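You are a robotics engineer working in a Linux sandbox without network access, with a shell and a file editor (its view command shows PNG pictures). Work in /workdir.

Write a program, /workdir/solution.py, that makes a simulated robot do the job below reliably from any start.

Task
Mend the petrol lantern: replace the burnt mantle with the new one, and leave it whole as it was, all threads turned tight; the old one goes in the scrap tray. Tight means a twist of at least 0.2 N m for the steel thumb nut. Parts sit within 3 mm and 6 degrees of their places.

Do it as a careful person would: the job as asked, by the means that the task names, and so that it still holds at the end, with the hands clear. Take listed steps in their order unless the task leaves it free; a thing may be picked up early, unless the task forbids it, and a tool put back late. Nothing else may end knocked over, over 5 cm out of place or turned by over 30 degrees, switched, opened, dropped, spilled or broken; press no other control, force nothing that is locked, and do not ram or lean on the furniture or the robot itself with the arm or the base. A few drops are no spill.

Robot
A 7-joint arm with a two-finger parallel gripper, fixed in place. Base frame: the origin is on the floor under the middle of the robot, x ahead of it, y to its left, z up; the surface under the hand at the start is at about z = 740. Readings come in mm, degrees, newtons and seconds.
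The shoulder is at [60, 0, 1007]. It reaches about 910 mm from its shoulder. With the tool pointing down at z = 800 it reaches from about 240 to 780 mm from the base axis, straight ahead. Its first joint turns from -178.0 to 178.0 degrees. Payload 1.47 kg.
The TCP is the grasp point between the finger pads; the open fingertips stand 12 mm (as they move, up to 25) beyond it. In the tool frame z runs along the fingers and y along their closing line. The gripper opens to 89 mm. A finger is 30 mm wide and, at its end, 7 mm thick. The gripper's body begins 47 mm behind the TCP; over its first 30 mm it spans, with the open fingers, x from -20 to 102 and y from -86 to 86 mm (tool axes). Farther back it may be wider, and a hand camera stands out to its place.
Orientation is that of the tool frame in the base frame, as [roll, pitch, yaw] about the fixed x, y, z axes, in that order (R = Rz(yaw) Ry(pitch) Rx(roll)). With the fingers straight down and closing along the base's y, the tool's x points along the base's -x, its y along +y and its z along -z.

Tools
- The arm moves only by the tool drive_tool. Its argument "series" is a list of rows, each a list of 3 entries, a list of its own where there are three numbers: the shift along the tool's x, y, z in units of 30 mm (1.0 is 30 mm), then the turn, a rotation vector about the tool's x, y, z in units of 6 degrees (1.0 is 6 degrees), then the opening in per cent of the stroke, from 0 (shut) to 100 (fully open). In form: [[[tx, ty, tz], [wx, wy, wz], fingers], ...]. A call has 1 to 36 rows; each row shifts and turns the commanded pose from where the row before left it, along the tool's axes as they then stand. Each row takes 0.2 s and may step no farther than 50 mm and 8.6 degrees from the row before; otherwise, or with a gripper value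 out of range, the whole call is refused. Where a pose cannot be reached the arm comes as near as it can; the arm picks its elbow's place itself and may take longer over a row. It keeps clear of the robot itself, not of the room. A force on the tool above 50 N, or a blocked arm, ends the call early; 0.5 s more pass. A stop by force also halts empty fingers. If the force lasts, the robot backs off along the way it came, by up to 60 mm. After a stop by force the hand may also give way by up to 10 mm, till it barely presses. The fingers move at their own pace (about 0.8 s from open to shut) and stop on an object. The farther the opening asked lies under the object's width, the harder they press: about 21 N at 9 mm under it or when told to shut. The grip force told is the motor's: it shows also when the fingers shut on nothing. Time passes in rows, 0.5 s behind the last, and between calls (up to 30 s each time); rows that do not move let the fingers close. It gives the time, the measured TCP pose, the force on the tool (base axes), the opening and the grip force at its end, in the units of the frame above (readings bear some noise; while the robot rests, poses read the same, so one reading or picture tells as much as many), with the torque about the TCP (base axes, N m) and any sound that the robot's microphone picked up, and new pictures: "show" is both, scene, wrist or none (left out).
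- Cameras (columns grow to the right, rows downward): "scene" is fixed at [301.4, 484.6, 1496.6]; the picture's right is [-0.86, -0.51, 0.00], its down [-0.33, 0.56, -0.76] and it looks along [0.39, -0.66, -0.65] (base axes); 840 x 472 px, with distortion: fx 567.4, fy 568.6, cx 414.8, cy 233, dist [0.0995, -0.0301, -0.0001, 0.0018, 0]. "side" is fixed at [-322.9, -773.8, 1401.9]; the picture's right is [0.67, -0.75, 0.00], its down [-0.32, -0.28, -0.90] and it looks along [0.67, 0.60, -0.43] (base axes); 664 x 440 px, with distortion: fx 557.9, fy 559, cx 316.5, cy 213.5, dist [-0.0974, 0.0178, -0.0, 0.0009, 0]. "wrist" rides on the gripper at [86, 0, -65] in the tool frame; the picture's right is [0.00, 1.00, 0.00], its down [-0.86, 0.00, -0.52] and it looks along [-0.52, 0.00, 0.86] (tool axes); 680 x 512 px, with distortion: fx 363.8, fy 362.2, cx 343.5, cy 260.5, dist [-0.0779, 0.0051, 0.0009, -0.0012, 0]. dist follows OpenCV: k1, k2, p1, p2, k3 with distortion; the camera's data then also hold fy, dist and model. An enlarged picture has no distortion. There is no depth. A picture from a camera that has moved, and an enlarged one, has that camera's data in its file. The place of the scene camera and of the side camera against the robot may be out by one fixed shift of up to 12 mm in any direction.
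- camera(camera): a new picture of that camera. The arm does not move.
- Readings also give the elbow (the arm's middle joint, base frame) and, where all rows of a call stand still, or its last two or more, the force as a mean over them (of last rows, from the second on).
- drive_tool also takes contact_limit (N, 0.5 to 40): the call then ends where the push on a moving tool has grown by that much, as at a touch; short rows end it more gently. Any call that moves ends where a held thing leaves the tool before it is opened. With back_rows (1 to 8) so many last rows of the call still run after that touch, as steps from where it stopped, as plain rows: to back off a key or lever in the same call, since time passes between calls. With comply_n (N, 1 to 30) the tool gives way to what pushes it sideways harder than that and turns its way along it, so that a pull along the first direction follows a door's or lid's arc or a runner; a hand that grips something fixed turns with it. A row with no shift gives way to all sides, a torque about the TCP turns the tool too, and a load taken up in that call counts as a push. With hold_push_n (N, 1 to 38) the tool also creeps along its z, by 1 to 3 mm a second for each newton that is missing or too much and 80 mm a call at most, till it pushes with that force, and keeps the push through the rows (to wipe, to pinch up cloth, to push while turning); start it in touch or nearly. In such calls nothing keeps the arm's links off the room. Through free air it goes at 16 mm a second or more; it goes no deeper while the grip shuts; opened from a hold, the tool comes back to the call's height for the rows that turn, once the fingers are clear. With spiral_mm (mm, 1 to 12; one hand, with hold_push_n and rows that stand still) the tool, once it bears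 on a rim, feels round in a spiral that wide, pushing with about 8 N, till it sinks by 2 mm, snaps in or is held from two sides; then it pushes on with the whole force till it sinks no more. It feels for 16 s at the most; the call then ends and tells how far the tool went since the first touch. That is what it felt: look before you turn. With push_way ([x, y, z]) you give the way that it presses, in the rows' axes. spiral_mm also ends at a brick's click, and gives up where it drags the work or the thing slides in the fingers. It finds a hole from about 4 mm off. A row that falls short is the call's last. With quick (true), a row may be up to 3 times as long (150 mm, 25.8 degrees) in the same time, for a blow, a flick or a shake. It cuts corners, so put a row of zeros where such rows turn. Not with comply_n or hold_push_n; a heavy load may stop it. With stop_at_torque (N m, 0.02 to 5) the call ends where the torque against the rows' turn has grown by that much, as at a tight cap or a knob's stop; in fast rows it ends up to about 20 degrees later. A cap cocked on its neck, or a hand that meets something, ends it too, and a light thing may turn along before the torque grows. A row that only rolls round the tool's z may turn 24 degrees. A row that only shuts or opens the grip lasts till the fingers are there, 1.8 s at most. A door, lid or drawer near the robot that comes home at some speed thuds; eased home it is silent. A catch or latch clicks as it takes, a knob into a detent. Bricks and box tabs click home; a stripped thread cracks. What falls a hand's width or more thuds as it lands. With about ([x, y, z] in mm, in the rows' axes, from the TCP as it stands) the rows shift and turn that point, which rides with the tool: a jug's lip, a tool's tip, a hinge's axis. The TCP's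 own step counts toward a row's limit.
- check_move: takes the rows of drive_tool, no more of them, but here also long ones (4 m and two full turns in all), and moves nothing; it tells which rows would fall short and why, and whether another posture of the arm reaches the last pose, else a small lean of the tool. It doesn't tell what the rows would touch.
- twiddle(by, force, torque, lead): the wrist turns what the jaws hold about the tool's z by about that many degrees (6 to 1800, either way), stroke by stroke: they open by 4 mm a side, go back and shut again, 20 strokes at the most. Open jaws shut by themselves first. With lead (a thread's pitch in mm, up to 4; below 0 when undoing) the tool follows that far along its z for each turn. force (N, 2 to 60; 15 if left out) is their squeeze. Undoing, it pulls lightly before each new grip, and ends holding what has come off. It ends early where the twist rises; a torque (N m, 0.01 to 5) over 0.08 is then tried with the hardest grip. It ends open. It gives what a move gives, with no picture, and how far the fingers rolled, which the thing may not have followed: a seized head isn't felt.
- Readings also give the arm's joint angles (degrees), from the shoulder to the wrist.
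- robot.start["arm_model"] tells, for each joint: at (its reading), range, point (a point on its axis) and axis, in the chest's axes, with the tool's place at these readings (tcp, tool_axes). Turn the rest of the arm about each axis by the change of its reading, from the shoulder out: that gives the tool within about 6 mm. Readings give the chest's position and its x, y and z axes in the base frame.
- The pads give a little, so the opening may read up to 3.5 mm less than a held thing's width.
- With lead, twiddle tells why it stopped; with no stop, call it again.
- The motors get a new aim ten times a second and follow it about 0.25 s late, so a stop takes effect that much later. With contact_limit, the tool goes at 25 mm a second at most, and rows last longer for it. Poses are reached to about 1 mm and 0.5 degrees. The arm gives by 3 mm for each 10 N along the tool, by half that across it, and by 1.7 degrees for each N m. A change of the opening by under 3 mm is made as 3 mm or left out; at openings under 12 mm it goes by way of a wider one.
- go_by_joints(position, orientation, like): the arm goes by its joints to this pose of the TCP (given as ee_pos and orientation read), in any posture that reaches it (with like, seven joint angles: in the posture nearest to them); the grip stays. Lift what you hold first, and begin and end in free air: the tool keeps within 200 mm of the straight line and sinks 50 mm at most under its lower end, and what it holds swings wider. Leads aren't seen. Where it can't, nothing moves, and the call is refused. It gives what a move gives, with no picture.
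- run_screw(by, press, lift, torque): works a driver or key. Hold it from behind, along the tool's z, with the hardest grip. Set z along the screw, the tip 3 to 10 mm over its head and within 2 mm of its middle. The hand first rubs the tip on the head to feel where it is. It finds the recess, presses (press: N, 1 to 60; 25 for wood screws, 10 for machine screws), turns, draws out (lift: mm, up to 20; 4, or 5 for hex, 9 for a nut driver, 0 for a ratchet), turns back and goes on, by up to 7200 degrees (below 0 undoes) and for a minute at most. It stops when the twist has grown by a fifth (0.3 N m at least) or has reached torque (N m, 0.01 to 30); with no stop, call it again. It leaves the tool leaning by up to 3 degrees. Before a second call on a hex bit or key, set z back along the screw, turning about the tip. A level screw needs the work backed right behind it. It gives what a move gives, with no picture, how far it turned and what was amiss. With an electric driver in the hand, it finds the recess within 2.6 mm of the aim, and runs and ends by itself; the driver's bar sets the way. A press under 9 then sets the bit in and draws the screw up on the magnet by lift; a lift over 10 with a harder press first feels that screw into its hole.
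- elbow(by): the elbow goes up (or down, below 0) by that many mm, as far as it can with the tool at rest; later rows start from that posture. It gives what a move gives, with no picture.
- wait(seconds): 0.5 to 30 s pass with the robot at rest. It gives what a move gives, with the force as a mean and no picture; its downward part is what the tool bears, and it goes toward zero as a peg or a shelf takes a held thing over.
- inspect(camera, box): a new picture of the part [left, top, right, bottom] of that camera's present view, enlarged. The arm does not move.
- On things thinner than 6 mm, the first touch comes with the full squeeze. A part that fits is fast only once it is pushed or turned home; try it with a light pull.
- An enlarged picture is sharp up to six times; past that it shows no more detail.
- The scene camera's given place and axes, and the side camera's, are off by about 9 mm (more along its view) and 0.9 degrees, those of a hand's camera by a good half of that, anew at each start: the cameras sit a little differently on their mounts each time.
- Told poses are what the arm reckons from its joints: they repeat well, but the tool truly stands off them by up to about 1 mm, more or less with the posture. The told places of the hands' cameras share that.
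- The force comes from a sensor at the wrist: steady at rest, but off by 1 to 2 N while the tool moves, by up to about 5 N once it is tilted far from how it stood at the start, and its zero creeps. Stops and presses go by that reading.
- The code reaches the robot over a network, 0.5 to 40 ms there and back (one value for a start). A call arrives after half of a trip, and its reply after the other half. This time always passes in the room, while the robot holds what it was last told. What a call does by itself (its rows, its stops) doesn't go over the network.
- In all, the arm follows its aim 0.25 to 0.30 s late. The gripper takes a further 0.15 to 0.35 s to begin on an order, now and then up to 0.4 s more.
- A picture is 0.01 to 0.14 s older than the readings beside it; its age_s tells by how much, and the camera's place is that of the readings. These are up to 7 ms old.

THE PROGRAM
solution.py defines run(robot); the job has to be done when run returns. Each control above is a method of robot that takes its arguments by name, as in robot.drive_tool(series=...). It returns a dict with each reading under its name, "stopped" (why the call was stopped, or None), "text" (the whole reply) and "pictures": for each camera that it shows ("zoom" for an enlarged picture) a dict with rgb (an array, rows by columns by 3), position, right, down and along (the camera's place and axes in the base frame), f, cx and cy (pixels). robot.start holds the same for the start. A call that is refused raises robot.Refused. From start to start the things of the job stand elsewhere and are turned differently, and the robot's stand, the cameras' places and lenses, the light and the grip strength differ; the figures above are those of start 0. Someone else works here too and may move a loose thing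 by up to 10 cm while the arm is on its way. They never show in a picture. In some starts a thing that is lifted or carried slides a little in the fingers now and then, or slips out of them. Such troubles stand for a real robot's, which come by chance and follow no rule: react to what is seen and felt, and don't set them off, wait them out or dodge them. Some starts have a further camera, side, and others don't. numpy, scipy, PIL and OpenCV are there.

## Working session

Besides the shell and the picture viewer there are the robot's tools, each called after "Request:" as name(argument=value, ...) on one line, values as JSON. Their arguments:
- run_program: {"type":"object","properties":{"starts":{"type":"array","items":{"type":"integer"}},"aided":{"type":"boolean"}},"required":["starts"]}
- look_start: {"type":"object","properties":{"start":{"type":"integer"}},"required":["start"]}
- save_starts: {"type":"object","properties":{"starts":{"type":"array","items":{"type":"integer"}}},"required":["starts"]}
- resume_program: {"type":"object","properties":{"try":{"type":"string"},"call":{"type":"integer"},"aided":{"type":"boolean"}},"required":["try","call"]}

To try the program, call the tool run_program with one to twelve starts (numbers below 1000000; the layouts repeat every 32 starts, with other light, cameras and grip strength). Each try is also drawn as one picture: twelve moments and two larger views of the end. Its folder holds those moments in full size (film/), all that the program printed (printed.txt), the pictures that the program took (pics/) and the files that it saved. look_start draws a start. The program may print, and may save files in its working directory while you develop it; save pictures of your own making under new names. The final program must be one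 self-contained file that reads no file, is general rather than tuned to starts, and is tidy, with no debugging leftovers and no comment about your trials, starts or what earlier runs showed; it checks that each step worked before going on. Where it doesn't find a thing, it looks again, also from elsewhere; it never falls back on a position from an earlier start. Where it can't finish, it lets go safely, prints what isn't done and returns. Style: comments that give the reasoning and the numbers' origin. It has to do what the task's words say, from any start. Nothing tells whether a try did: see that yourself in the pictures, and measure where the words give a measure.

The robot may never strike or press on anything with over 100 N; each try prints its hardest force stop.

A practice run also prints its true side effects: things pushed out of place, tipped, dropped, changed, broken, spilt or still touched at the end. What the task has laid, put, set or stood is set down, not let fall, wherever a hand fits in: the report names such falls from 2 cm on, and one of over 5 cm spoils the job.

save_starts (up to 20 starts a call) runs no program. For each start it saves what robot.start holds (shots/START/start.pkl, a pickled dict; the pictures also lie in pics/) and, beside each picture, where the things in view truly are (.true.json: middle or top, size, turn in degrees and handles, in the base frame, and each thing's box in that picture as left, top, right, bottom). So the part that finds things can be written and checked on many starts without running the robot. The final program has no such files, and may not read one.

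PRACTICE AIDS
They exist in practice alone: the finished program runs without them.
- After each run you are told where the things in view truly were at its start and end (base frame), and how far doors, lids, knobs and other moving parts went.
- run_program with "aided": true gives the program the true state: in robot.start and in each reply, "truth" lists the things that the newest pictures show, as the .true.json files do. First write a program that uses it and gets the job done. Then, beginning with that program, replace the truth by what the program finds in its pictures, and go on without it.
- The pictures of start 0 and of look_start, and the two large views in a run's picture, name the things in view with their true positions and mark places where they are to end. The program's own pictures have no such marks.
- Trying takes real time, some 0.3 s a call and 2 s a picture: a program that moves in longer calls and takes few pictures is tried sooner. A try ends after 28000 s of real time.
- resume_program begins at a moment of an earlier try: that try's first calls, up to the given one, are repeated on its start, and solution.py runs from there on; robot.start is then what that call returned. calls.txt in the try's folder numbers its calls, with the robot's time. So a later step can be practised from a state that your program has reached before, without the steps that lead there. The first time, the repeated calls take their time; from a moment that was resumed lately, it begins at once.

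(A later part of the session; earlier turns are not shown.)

```bash
cd /workdir; sed -n 381,720p src/f_job.py; cat dev/hooks.py dev/build.sh dev/sumry.py
```

```text
        poses = [rest @ held.inverse() for rest in rests]
        dislike = np.array([apart(p.pos, hand.pose.pos) / 100
                            + abs(wrap(tool_yaw(p.rot) - tool_yaw(hand.pose.rot))) / 200 for p in poses])
        dislike += np.repeat(crowded, 18)
        if not stand and part is self.mantle:
            grasps, dislikes = self.grasps(part, rests[0])
            again = rests[0].inverse() @ grasps[dislikes.argmin()]
            dislike += self.table.costs([rest @ again for rest in rests], part.opening, self.posts(part))
        cost, i = self.choose(part, poses, dislike)
        if not np.isfinite(cost):
            raise Trouble(f"there is no room to set the {part.name} down")
        hand.travel(poses[i].shifted(back_off(poses[i].rot)))
        self.set_down(part, poses[i])
        part.pose = Pose(at_height(part.pose.pos, rests[i].pos[2]), rests[i].rot)

    # ------------------------------------------------------------ work on the lantern

    def tool_at_lantern(self, part):
        """The hood is held with the jaws along its ears. For the rest the jaws pass between the
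        posts, turned 35 off square so that the near stud does not hide the burner."""
        offsets = (-90, 90) if part is self.hood else (-145, -35, 35, 145)
        bearing = azimuth(self.lantern.pos)
        return tool(min(self.lantern.yaw + np.array(offsets), key=lambda y: abs(wrap(y - bearing))))

    def reach_into_lantern(self, part, seat, clear, tilt=0):
        """Bring the open jaws round a part of the lantern, after a look from clear above it."""
        hand = self.hand
        for attempt in range(4):
            rot = self.tool_at_lantern(part) if not tilt else tool(azimuth(self.lantern.pos), tilt)
            hand.grip(part.opening)
            hand.travel(Pose(self.lantern.apply(seat) + (part.grip_z + clear) * UP, rot))
            if not self.sight_lantern(hand.look(self.lantern.apply(160 * UP), 100)):
                self.seek_lantern()
                continue
            part.pose = self.lantern @ Pose(seat)
            grasp = Pose(part.pose.apply(part.grip_z * UP), rot)
            hand.settle(grasp.shifted(clear * UP), 0.8)
            if not hand.move(grasp, 5, contact_limit=4):
                hand.settle(grasp, 0.6)
                return
            hand.move(grasp.shifted(clear * UP), 15)
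        raise Trouble(f"the jaws do not get round the {part.name}")

    def draw_lantern_near(self):
        """The nuts are turned with the tool upright, which the arm can do out to a radius of 662,
        and the globe is lifted out to 635. A lantern beyond that is carried in by its cap."""
        hand = self.hand
        for attempt in range(4):
            bearing, r = azimuth(self.lantern.pos), radius(self.lantern.pos)
            if r < 640 and max(radius(self.lantern.apply(nut.seat.pos)) for nut in self.nuts) < 666:
                return
            skew = wrap(self.lantern.yaw + 90 - bearing, 180)
            spin = 0 if attempt else -np.clip(skew, -20, 20)
            inward = r - min(633, 660 - POST_X * abs(np.sin(np.radians(skew + spin))))
            tilt = np.clip((r - 620) / 4, 1, 35)
            self.reach_into_lantern(self.hood, self.hood.seat.pos - 2 * UP, 45, tilt)
            if self.close_on(self.hood):
                # Its 16 N bend the arm by 8 mm, so it hangs free only after more than that.
                start = hand.pose
                held = start.inverse() @ self.lantern
                hand.shift(13 * UP, 2)
                hand.move(Pose(hand.pose.pos - inward * way(bearing), turn(spin * UP) @ start.rot), 8)
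                hand.shift((start.pos[2] - hand.pose.pos[2] - 1) * UP, 2, contact_limit=25)
                self.lantern = Pose(at_height((hand.pose @ held).pos, TABLE), turn(spin * UP) @ self.lantern.rot)
                hand.grip(self.hood.opening)
            hand.shift(45 * UP, 15)
            if not self.sight_lantern(hand.look(self.lantern.apply(160 * UP), 100)):
                self.seek_lantern()
        raise Trouble("the lantern could not be brought within reach")

    def lift_out(self, part):
        """Draw the gripped part straight up, clear of what it sat on."""
        hand = self.hand
        start = hand.pose
        hand.load = part
        # 12 N is less than the lantern weighs, so a part that sticks does not lift it.
        if hand.shift((part.entry + 4) * UP, 2.5, contact_limit=12):
            hand.move(start, 5)
            self.release(part)
            return False
        part.fitted = False
        hand.shift((part.hover - part.entry - 4) * UP, 15)
        return True

    def lift_off(self, part):
        for attempt in range(3):
            self.reach_into_lantern(part, part.seat.pos, 45)
            if self.close_on(part) and self.lift_out(part):
                return
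            self.hand.shift(45 * UP, 15)
        raise Trouble(f"the {part.name} does not come off")

    def take_off(self, part):
        """Take a part off the lantern and stand it on the table."""
        try:
            self.unscrew(part) if part.shape is NUT else self.lift_off(part)
            self.park(part)
        except Dropped:
            self.find_dropped(part)

    def find_dropped(self, part):
        print(f"The {part.name} slipped out of the fingers.")
        part.fitted = False
        self.hand.rise()
        self.hand.grip(part.opening)
        self.seek(part)

    def scrap_burnt_mantle(self):
        hand, part = self.hand, self.burnt
        for attempt in range(5):
            try:
                self.lift_off(part) if part.fitted else self.take_from_table(part)
                for _ in range(3):
                    here = hand.pose @ part.held
                    low = here.pos[2] - min(here.pos[2], here.apply(27 * UP)[2] - part.radius)
                    rests = [Pose(self.tray + (4 + low) * UP, turn(a * UP) @ here.rot) for a in range(0, 360, 15)]
                    poses = [rest @ part.held.inverse() for rest in rests]
                    poses = [Pose(p.pos, p.rot @ turn([0, t, 0])) for t in (0, 10, 20, 30) for p in poses]
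                    self.table.clear_round(self.tray, 50)
                    cost, i = self.choose(part, poses, np.repeat([0, 2, 3, 4], len(rests)))
                    if not np.isfinite(cost):
                        raise Trouble("the scrap tray is out of reach")
                    hand.travel(poses[i].shifted(back_off(poses[i].rot)))
                    found = find_colours([hand.look()], TRAY_COLOURS, disc(self.tray, 130), 0.3)
                    if found and apart(found[0], self.tray) < 18:
                        self.set_down(part, poses[i])
                        return
                    self.views = [self.look_down_on(self.tray, None, z=1100)]
                    self.find_tray()
                raise Trouble("the scrap tray does not stay in sight")
            except Dropped:
                self.find_dropped(part)
        raise Trouble("the burnt mantle could not be carried to the tray")

    def measure_held(self, part, picture):
        """See whether the part has slid or swung in the jaws, and mask it for the lantern's fit."""
        hand = self.hand
        pose = hand.pose @ part.held
        share = refine(picture, part.shape, pose, (0.1, 0.1, 0.1, 0, 0, 0), reaches=(0.4,))[0]
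        x, y, z = hand.pose.rot.T
        pad = hand.pose.apply(10 * UP)
        swung = [Pose(pad + turn(a * y) @ (pose.pos - pad), turn(a * y) @ pose.rot) for a in range(-24, 25, 4)]
        freedom = (2, 0.3, 2, 2 if part is self.hood else 0.3, 3, 2 if part is self.hood else 0)
        free_share, free = match(picture, part.shape, swung, grid(14, 1.2, x, z), 1.2, freedom, hand.pose.rot)
        if free_share > share + 0.1:
            share, pose = free_share, free
            part.held = hand.pose.inverse() @ pose
        if not part.shape.glass:
            for middle, profile, _ in part.shape.bodies[:1]:
                picture.cover(pose.apply(np.vstack([ring(r + 0.5, h) for r, h in profile])))
            if part is self.hood:
                picture.cover(pose.apply(box((-66.5, 66.5), (-13.5, 13.5), (0, 3))))
        return share >= 0.75 * FIT

    def goal_for(self, part, height):
        """The tool pose that holds the part upright, that high over its seat."""
        hand = self.hand
        now = hand.pose @ part.held
        lean = Rotation.align_vectors([UP], [now.rot[:, 2]])[0].as_matrix()
        if part is self.hood:
            spin = wrap(self.lantern.yaw - heading(lean @ now.rot[:, 0]))
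        else:
            spin = wrap(tool_yaw(self.tool_at_lantern(part)) - tool_yaw(lean @ hand.pose.rot))
        seat = Pose(self.lantern.apply(part.seat.pos + height * UP), turn(spin * UP) @ lean @ now.rot)
        return seat @ part.held.inverse()

    def insert(self, part):
        """Put the held part on its seat and let go. False if it has to be gripped anew."""
        hand = self.hand
        hand.travel(self.goal_for(part, part.hover))
        # If it lands on an edge, the next tries aim a little to each side.
        for aside in [np.zeros(3)] * 2 + list(ring(1.0, 0, 4)) + list(ring(1.8, 0, 6)):
            picture = hand.look(self.lantern.apply(part.seat.pos + (part.hover + 10) * UP), part.radius + 50)
            if not self.measure_held(part, picture) or (hand.pose @ part.held).lean > 15:
                return False
            if not self.sight_lantern(picture):
                self.seek_lantern()
                hand.travel(self.goal_for(part, part.hover))
                continue
            goal = self.goal_for(part, 0).shifted(aside)
            hand.settle(goal.shifted(part.hover * UP), 0.8)
            if not hand.move(goal.shifted((part.entry + 4) * UP), 5, contact_limit=4):
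                self.lower(part.entry + 10, 6)
            if hand.pose.pos[2] - goal.pos[2] < 3:
                self.release(part)
                part.fitted = True
                return True
            hand.move(goal.shifted(part.hover * UP), 10)
        return False

    def put_on(self, part):
        """Fetch a part from the table and put it on the lantern."""
        hand = self.hand
        for attempt in range(8):
            try:
                self.take_from_table(part)
                # Only a grasp from straight above fits between the posts.
                if part.held.rot[2, 2] < -0.99 and self.insert(part):
                    if part.shape is not NUT:
                        hand.shift(45 * UP, 15)
                    return
                self.park(part)
            except Dropped:
                self.find_dropped(part)
        raise Trouble(f"the {part.name} does not go into its place")

    # ------------------------------------------------------------ the nuts

    def centre_on(self, nut, joint):
        """Open, bring the last joint to that angle and grip the nut anew, right on its axis.

        Off its axis, the turning hand would walk the lantern across the table.
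        Returns how far the nut stands over its tightened place.
        """
        hand = self.hand
        for attempt in range(3):
            hand.grip(32)  # any wider, and the circling fingers would brush the hood's cap
            hand.roll(joint - hand.last_joint)
            poses = [nut.pose.shifted(z * UP) for z in (-2, 0, 2)]
            share, pose = match(hand.look(nut.middle, 35), NUT, poses, grid(4, 0.7), 0.7, (2, 2, 2, 0, 0, 0))
            if share >= FIT:
                nut.pose = pose
                hand.settle(Pose(pose.apply(nut.grip_z * UP), tool(tool_yaw(hand.pose.rot))))
                if self.close_on(nut):
                    return pose.pos[2] - TABLE - NUT_Z
            hand.shift(40 * UP, 10)
            self.reach_into_lantern(nut, at_height(nut.seat.pos, nut.pose.pos[2] - TABLE), 40)
        raise Trouble("a nut is not between the jaws")

    def sight_nut_in_jaws(self, nut):
        """Two views half a turn apart correct the camera just where held parts are seen."""
        hand = self.hand
        hand.grip(32)
        for joint in (-30, 150):
            hand.roll(joint - hand.last_joint)
            self.sight_nut(2 * nut.side, hand.look(nut.middle, 35), hand.pose, nut.pose.pos)
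        self.adjust_mount()

    def unscrew(self, nut):
        hand = self.hand
        self.reach_into_lantern(nut, at_height(nut.seat.pos, NUT_Z), 40)
        self.sight_nut_in_jaws(nut)
        for _ in range(20):
            height = self.centre_on(nut, SWEEP)
            hand.roll(-2 * SWEEP)
            if height + 2 * SWEEP / 360 > NUT_TURNS - 0.5:
                # A light pull tells whether the thread has let go.
                start = hand.aim
                if hand.shift(3 * UP, 0.6, contact_limit=3):
                    hand.move(start)
                elif self.lift_out(nut):
                    return
        raise Trouble("a nut does not come off")

    def screw_on(self, nut):
        hand = self.hand
        self.put_on(nut)
        for _ in range(16):
            height = self.centre_on(nut, -SWEEP)
            if height > NUT_TURNS - 1.5:
                hand.shift(-1.2 * UP, 1.2)  # about 3 N, so that the thread takes
            if hand.roll(2 * SWEEP, stop_at_torque=0.12) and height < 2:
                break
        else:
            raise Trouble("a nut does not run down its stud")
        twist = next((t for t in map(self.tighten, [nut] * 3) if t >= TIGHT + 0.01), None)
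        hand.grip(32)
        hand.shift(40 * UP, 15)
        if twist is None:
            raise Trouble(f"the jaws slip round a nut before it has {TIGHT} N m")
        print(f"A nut is tightened with {twist:.2f} N m.")

    def tighten(self, nut):
        """Turn on in small steps, and return the greatest twist read.

        The seated nut gains 0.01 N m a degree. The jaws slip over its knurl every 30 degrees, at
        0.24 N m or more by their strength, and each such slip takes it a little farther.
        """
        hand, most = self.hand, 0
        self.centre_on(nut, -90)
        for _ in range(60):
            hand.roll(2.5)
            most = max(most, hand.idle_twist - hand.twist)
            if most >= 1.4 * TIGHT:
                break
        return most

    def check(self):
        picture = self.look_down_on(self.lantern.apply(NUT_Z * UP), 110, z=1100)
        if not self.sight_lantern(picture):
            raise Trouble("the lantern does not look whole")

    def let_go(self):
        """Set down whatever is held and take the hand out of the way."""
        hand = self.hand
        try:
            if hand.load:
                self.park(hand.load)
            else:
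                hand.grip(min(hand.width + 8, STROKE))
            hand.rise()
        except (Trouble, Dropped, self.robot.Refused) as why:
            print(f"The hand could not be cleared: {why}")


def run(robot):
    job = Job(robot)
    steps = [("find the lantern", job.survey),
             ("find the scrap tray", job.find_tray),
             ("find the new mantle", job.find_mantle),
             ("bring the lantern within reach", job.draw_lantern_near),
             ("take the first nut off", lambda: job.take_off(job.nuts[0])),
             ("take the second nut off", lambda: job.take_off(job.nuts[1])),
             ("take the hood off", lambda: job.take_off(job.hood)),
             ("take the globe off", lambda: job.take_off(job.globe)),
             ("put the burnt mantle in the tray", job.scrap_burnt_mantle),
             ("put the new mantle on", lambda: job.put_on(job.mantle)),
             ("put the globe on", lambda: job.put_on(job.globe)),
             ("put the hood on", lambda: job.put_on(job.hood)),
             ("screw the first nut on", lambda: job.screw_on(job.nuts[0])),
             ("screw the second nut on", lambda: job.screw_on(job.nuts[1])),
             ("check the lantern", job.check)]
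    for i, (_, step) in enumerate(steps):
        try:
            step()
        except (Trouble, robot.Refused) as why:
            job.let_go()
            print(f"Stopped: {why}. Not done: {'; '.join(name for name, _ in steps[i:])}.")
            return
    print("The lantern is mended.")


# ---- development hooks (not part of the final program)
import sys as _sys, pickle as _pickle, traceback as _tb, time as _time
np.set_printoptions(suppress=True, precision=2, linewidth=200)
_SEEN = {}; _LOG = []; _TXT = []; _N = [0]; _T = [0.0]
def _who():
    f = _sys._getframe(2); n = []
    while f:
        if f.f_code.co_name[0] not in '_<' and f.f_code.co_name not in ('run', 'drive', 'match') and f.f_code.co_filename == _who.__code__.co_filename: n.append(f.f_code.co_name)
        f = f.f_back
    return '<'.join(n[:3])
def _say(*a): _TXT.append(f"{_T[0]:6.1f} " + ' '.join(str(x) for x in a))
class _Robot:
    def __init__(s, r): s._r = r; s.start = r.start; s.Refused = r.Refused
    def __getattr__(s, k):
        def call(**kw):
            r = getattr(s._r, k)(**kw); _T[0] = r.get('t', _T[0])
            if 'ee_pos' in r:
                ex = {a: b for a, b in r.items() if a.startswith(('out of', 'sound', 'heard'))}
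                lim = {a: b for a, b in kw.items() if a not in ('series', 'position', 'orientation', 'like')}
                _say('<'.join(_who().split('<')[:2]), len(kw.get('series', [])), list(lim.values()) or '', *r['ee_pos'], '/', *r['orientation'], 'F', *r['force'], 'M', r['moment'][2], 'w', r['gripper_width'], 'q7', round(r['joint angles'][6]), (r['stopped'] or '').replace('stopped in row', 'STOP').replace('the force on the tool changed by as much as was ask', 'limit')[:50], ex or '', [l for l in r['text'].split('\n') if 'sound' in l or 'hear' in l] or '')
            for t in r.get('truth') or []:
                if 'centre' in t:
                    nm = t['name'].split()[-1] if 'mantle' not in t['name'] else t['name']; v = (tuple(int(c) for c in t['centre']), int(t['yaw']), int(t['tilt']))
                    old = _SEEN.setdefault(nm, [])
                    if v not in old[-(3 if nm == 'nut' else 1):]: _TXT[-1] += f' | {nm} {v[0]} y{v[1]} t{v[2]}'
                    if v in old: old.remove(v)
                    old.append(v)
            return r
        return call
_look = Hand.look
def _look2(s, *a, **k):
    p = _look(s, *a, **k); _N[0] += 1; p.n = _N[0]; _say('PIC', p.n)
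    _LOG.append(('pic', p.n, _who(), (s.pose.pos, s.pose.rot), (s.mount.pos, s.mount.rot), s.width, s.wood)); return p
Hand.look = _look2
_refine = refine
def refine(picture, shape, pose, freedom, *a, **k):
    share, p = _refine(picture, shape, pose, freedom, *a, **k)
    name = next((n for n in ('NUT', 'HOOD', 'GLOBE', 'MANTLE') if globals()[n] is shape), 'LANTERN')
    _say('FIT', getattr(picture, 'n', 0), name, f'{share:.2f}', p.pos, f'yaw {p.yaw:.1f} lean {p.lean:.1f}', _who())
    _LOG.append(('fit', getattr(picture, 'n', 0), name, _who(), share, (p.pos, p.rot), (picture.camera.pos, picture.camera.rot), ([(m[0], q, c) for m, q, c in shape.bodies], shape.lines, shape.glass), np.packbits(picture.covered)))
    return share, p
_choose = Job.choose
def _choose2(s, part, poses, dislike):
    c, i = _choose(s, part, poses, dislike); p = poses[i]
    _say('CHOOSE', part.name, f'{c:.1f} of it dislike {dislike[i]:.1f}', p.pos, 'rel %.0f tilt %.0f' % (wrap(tool_yaw(p.rot) - azimuth(p.pos)), np.degrees(np.arccos(min(1, -p.rot[2, 2])))), _who()); return c, i
Job.choose = _choose2
_init = Job.__init__
def _init2(s, *a): _init(s, *a); _JOB.append(s)
_JOB = []; Job.__init__ = _init2
_run = run
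def run(robot):
    try: _run(_Robot(robot))
    except Exception: print(_tb.format_exc()[-700:])
    j = _JOB[0]; _LOG.append(('map', 0, j.table and (j.table.middle, np.packbits(j.table.bare))))
    open('trace.txt', 'w').write('\n'.join(_TXT)); _pickle.dump(_LOG, open('log.pkl', 'wb'))
#!/bin/bash
cd /workdir; cat src/[a-f]_*.py > solution.py; [ "$1" = final ] || cat dev/hooks.py >> solution.py; python3 -m py_compile solution.py && wc -l solution.py; rm -rf __pycache__
import sys,re,glob
for d in sorted(sum([glob.glob(f'/workdir/runs/{a}*') for a in sys.argv[1:]],[])):
    L=open(d+'/trace.txt').read().split('\n'); ev=[]; low={}
    for i,l in enumerate(L):
        t=l[:6].strip()
        if 'out of reach' in l: ev.append(f"{t} SHORT {l.split()[1]}")
        if 'left the tool' in l or 'left the' in l: ev.append(f"{t} DROP")
        if 'STOP' in l and not re.search('lower|unscrew|screw_on',l): ev.append(f"{t} stop {l[6:].split()[0]}")
        m=re.search(r'FIT (\d+) (\w+) ([\d.]+) .* lean ([\d.]+) (\S+)',l)
        if m:
            who=m[5].split('<')
            if who[0]=='find_on_table' and float(m[4])>45 and m[2]=='MANTLE' : continue
            if who[0]=='find_on_table' and who[1]=='seek' and who[2]!='find_mantle': ev.append(f"{t} seek {m[2]} p{m[1]} {m[3]}")
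            if who[0]=='measure_held': low.setdefault('ins '+m[2],[]).append(m[3][1:])
            elif float(m[3])<.55: ev.append(f"{t} low {m[2]} p{m[1]} {m[3]} {who[0]}")
        if 'sound' in l: ev.append(t+' '+l[l.index('sound'):][:40])
    print(d.split('/')[-1],'; '.join(ev[:14]),'|',' '.join(k+':'+'/'.join(v[:8]) for k,v in low.items()))
```

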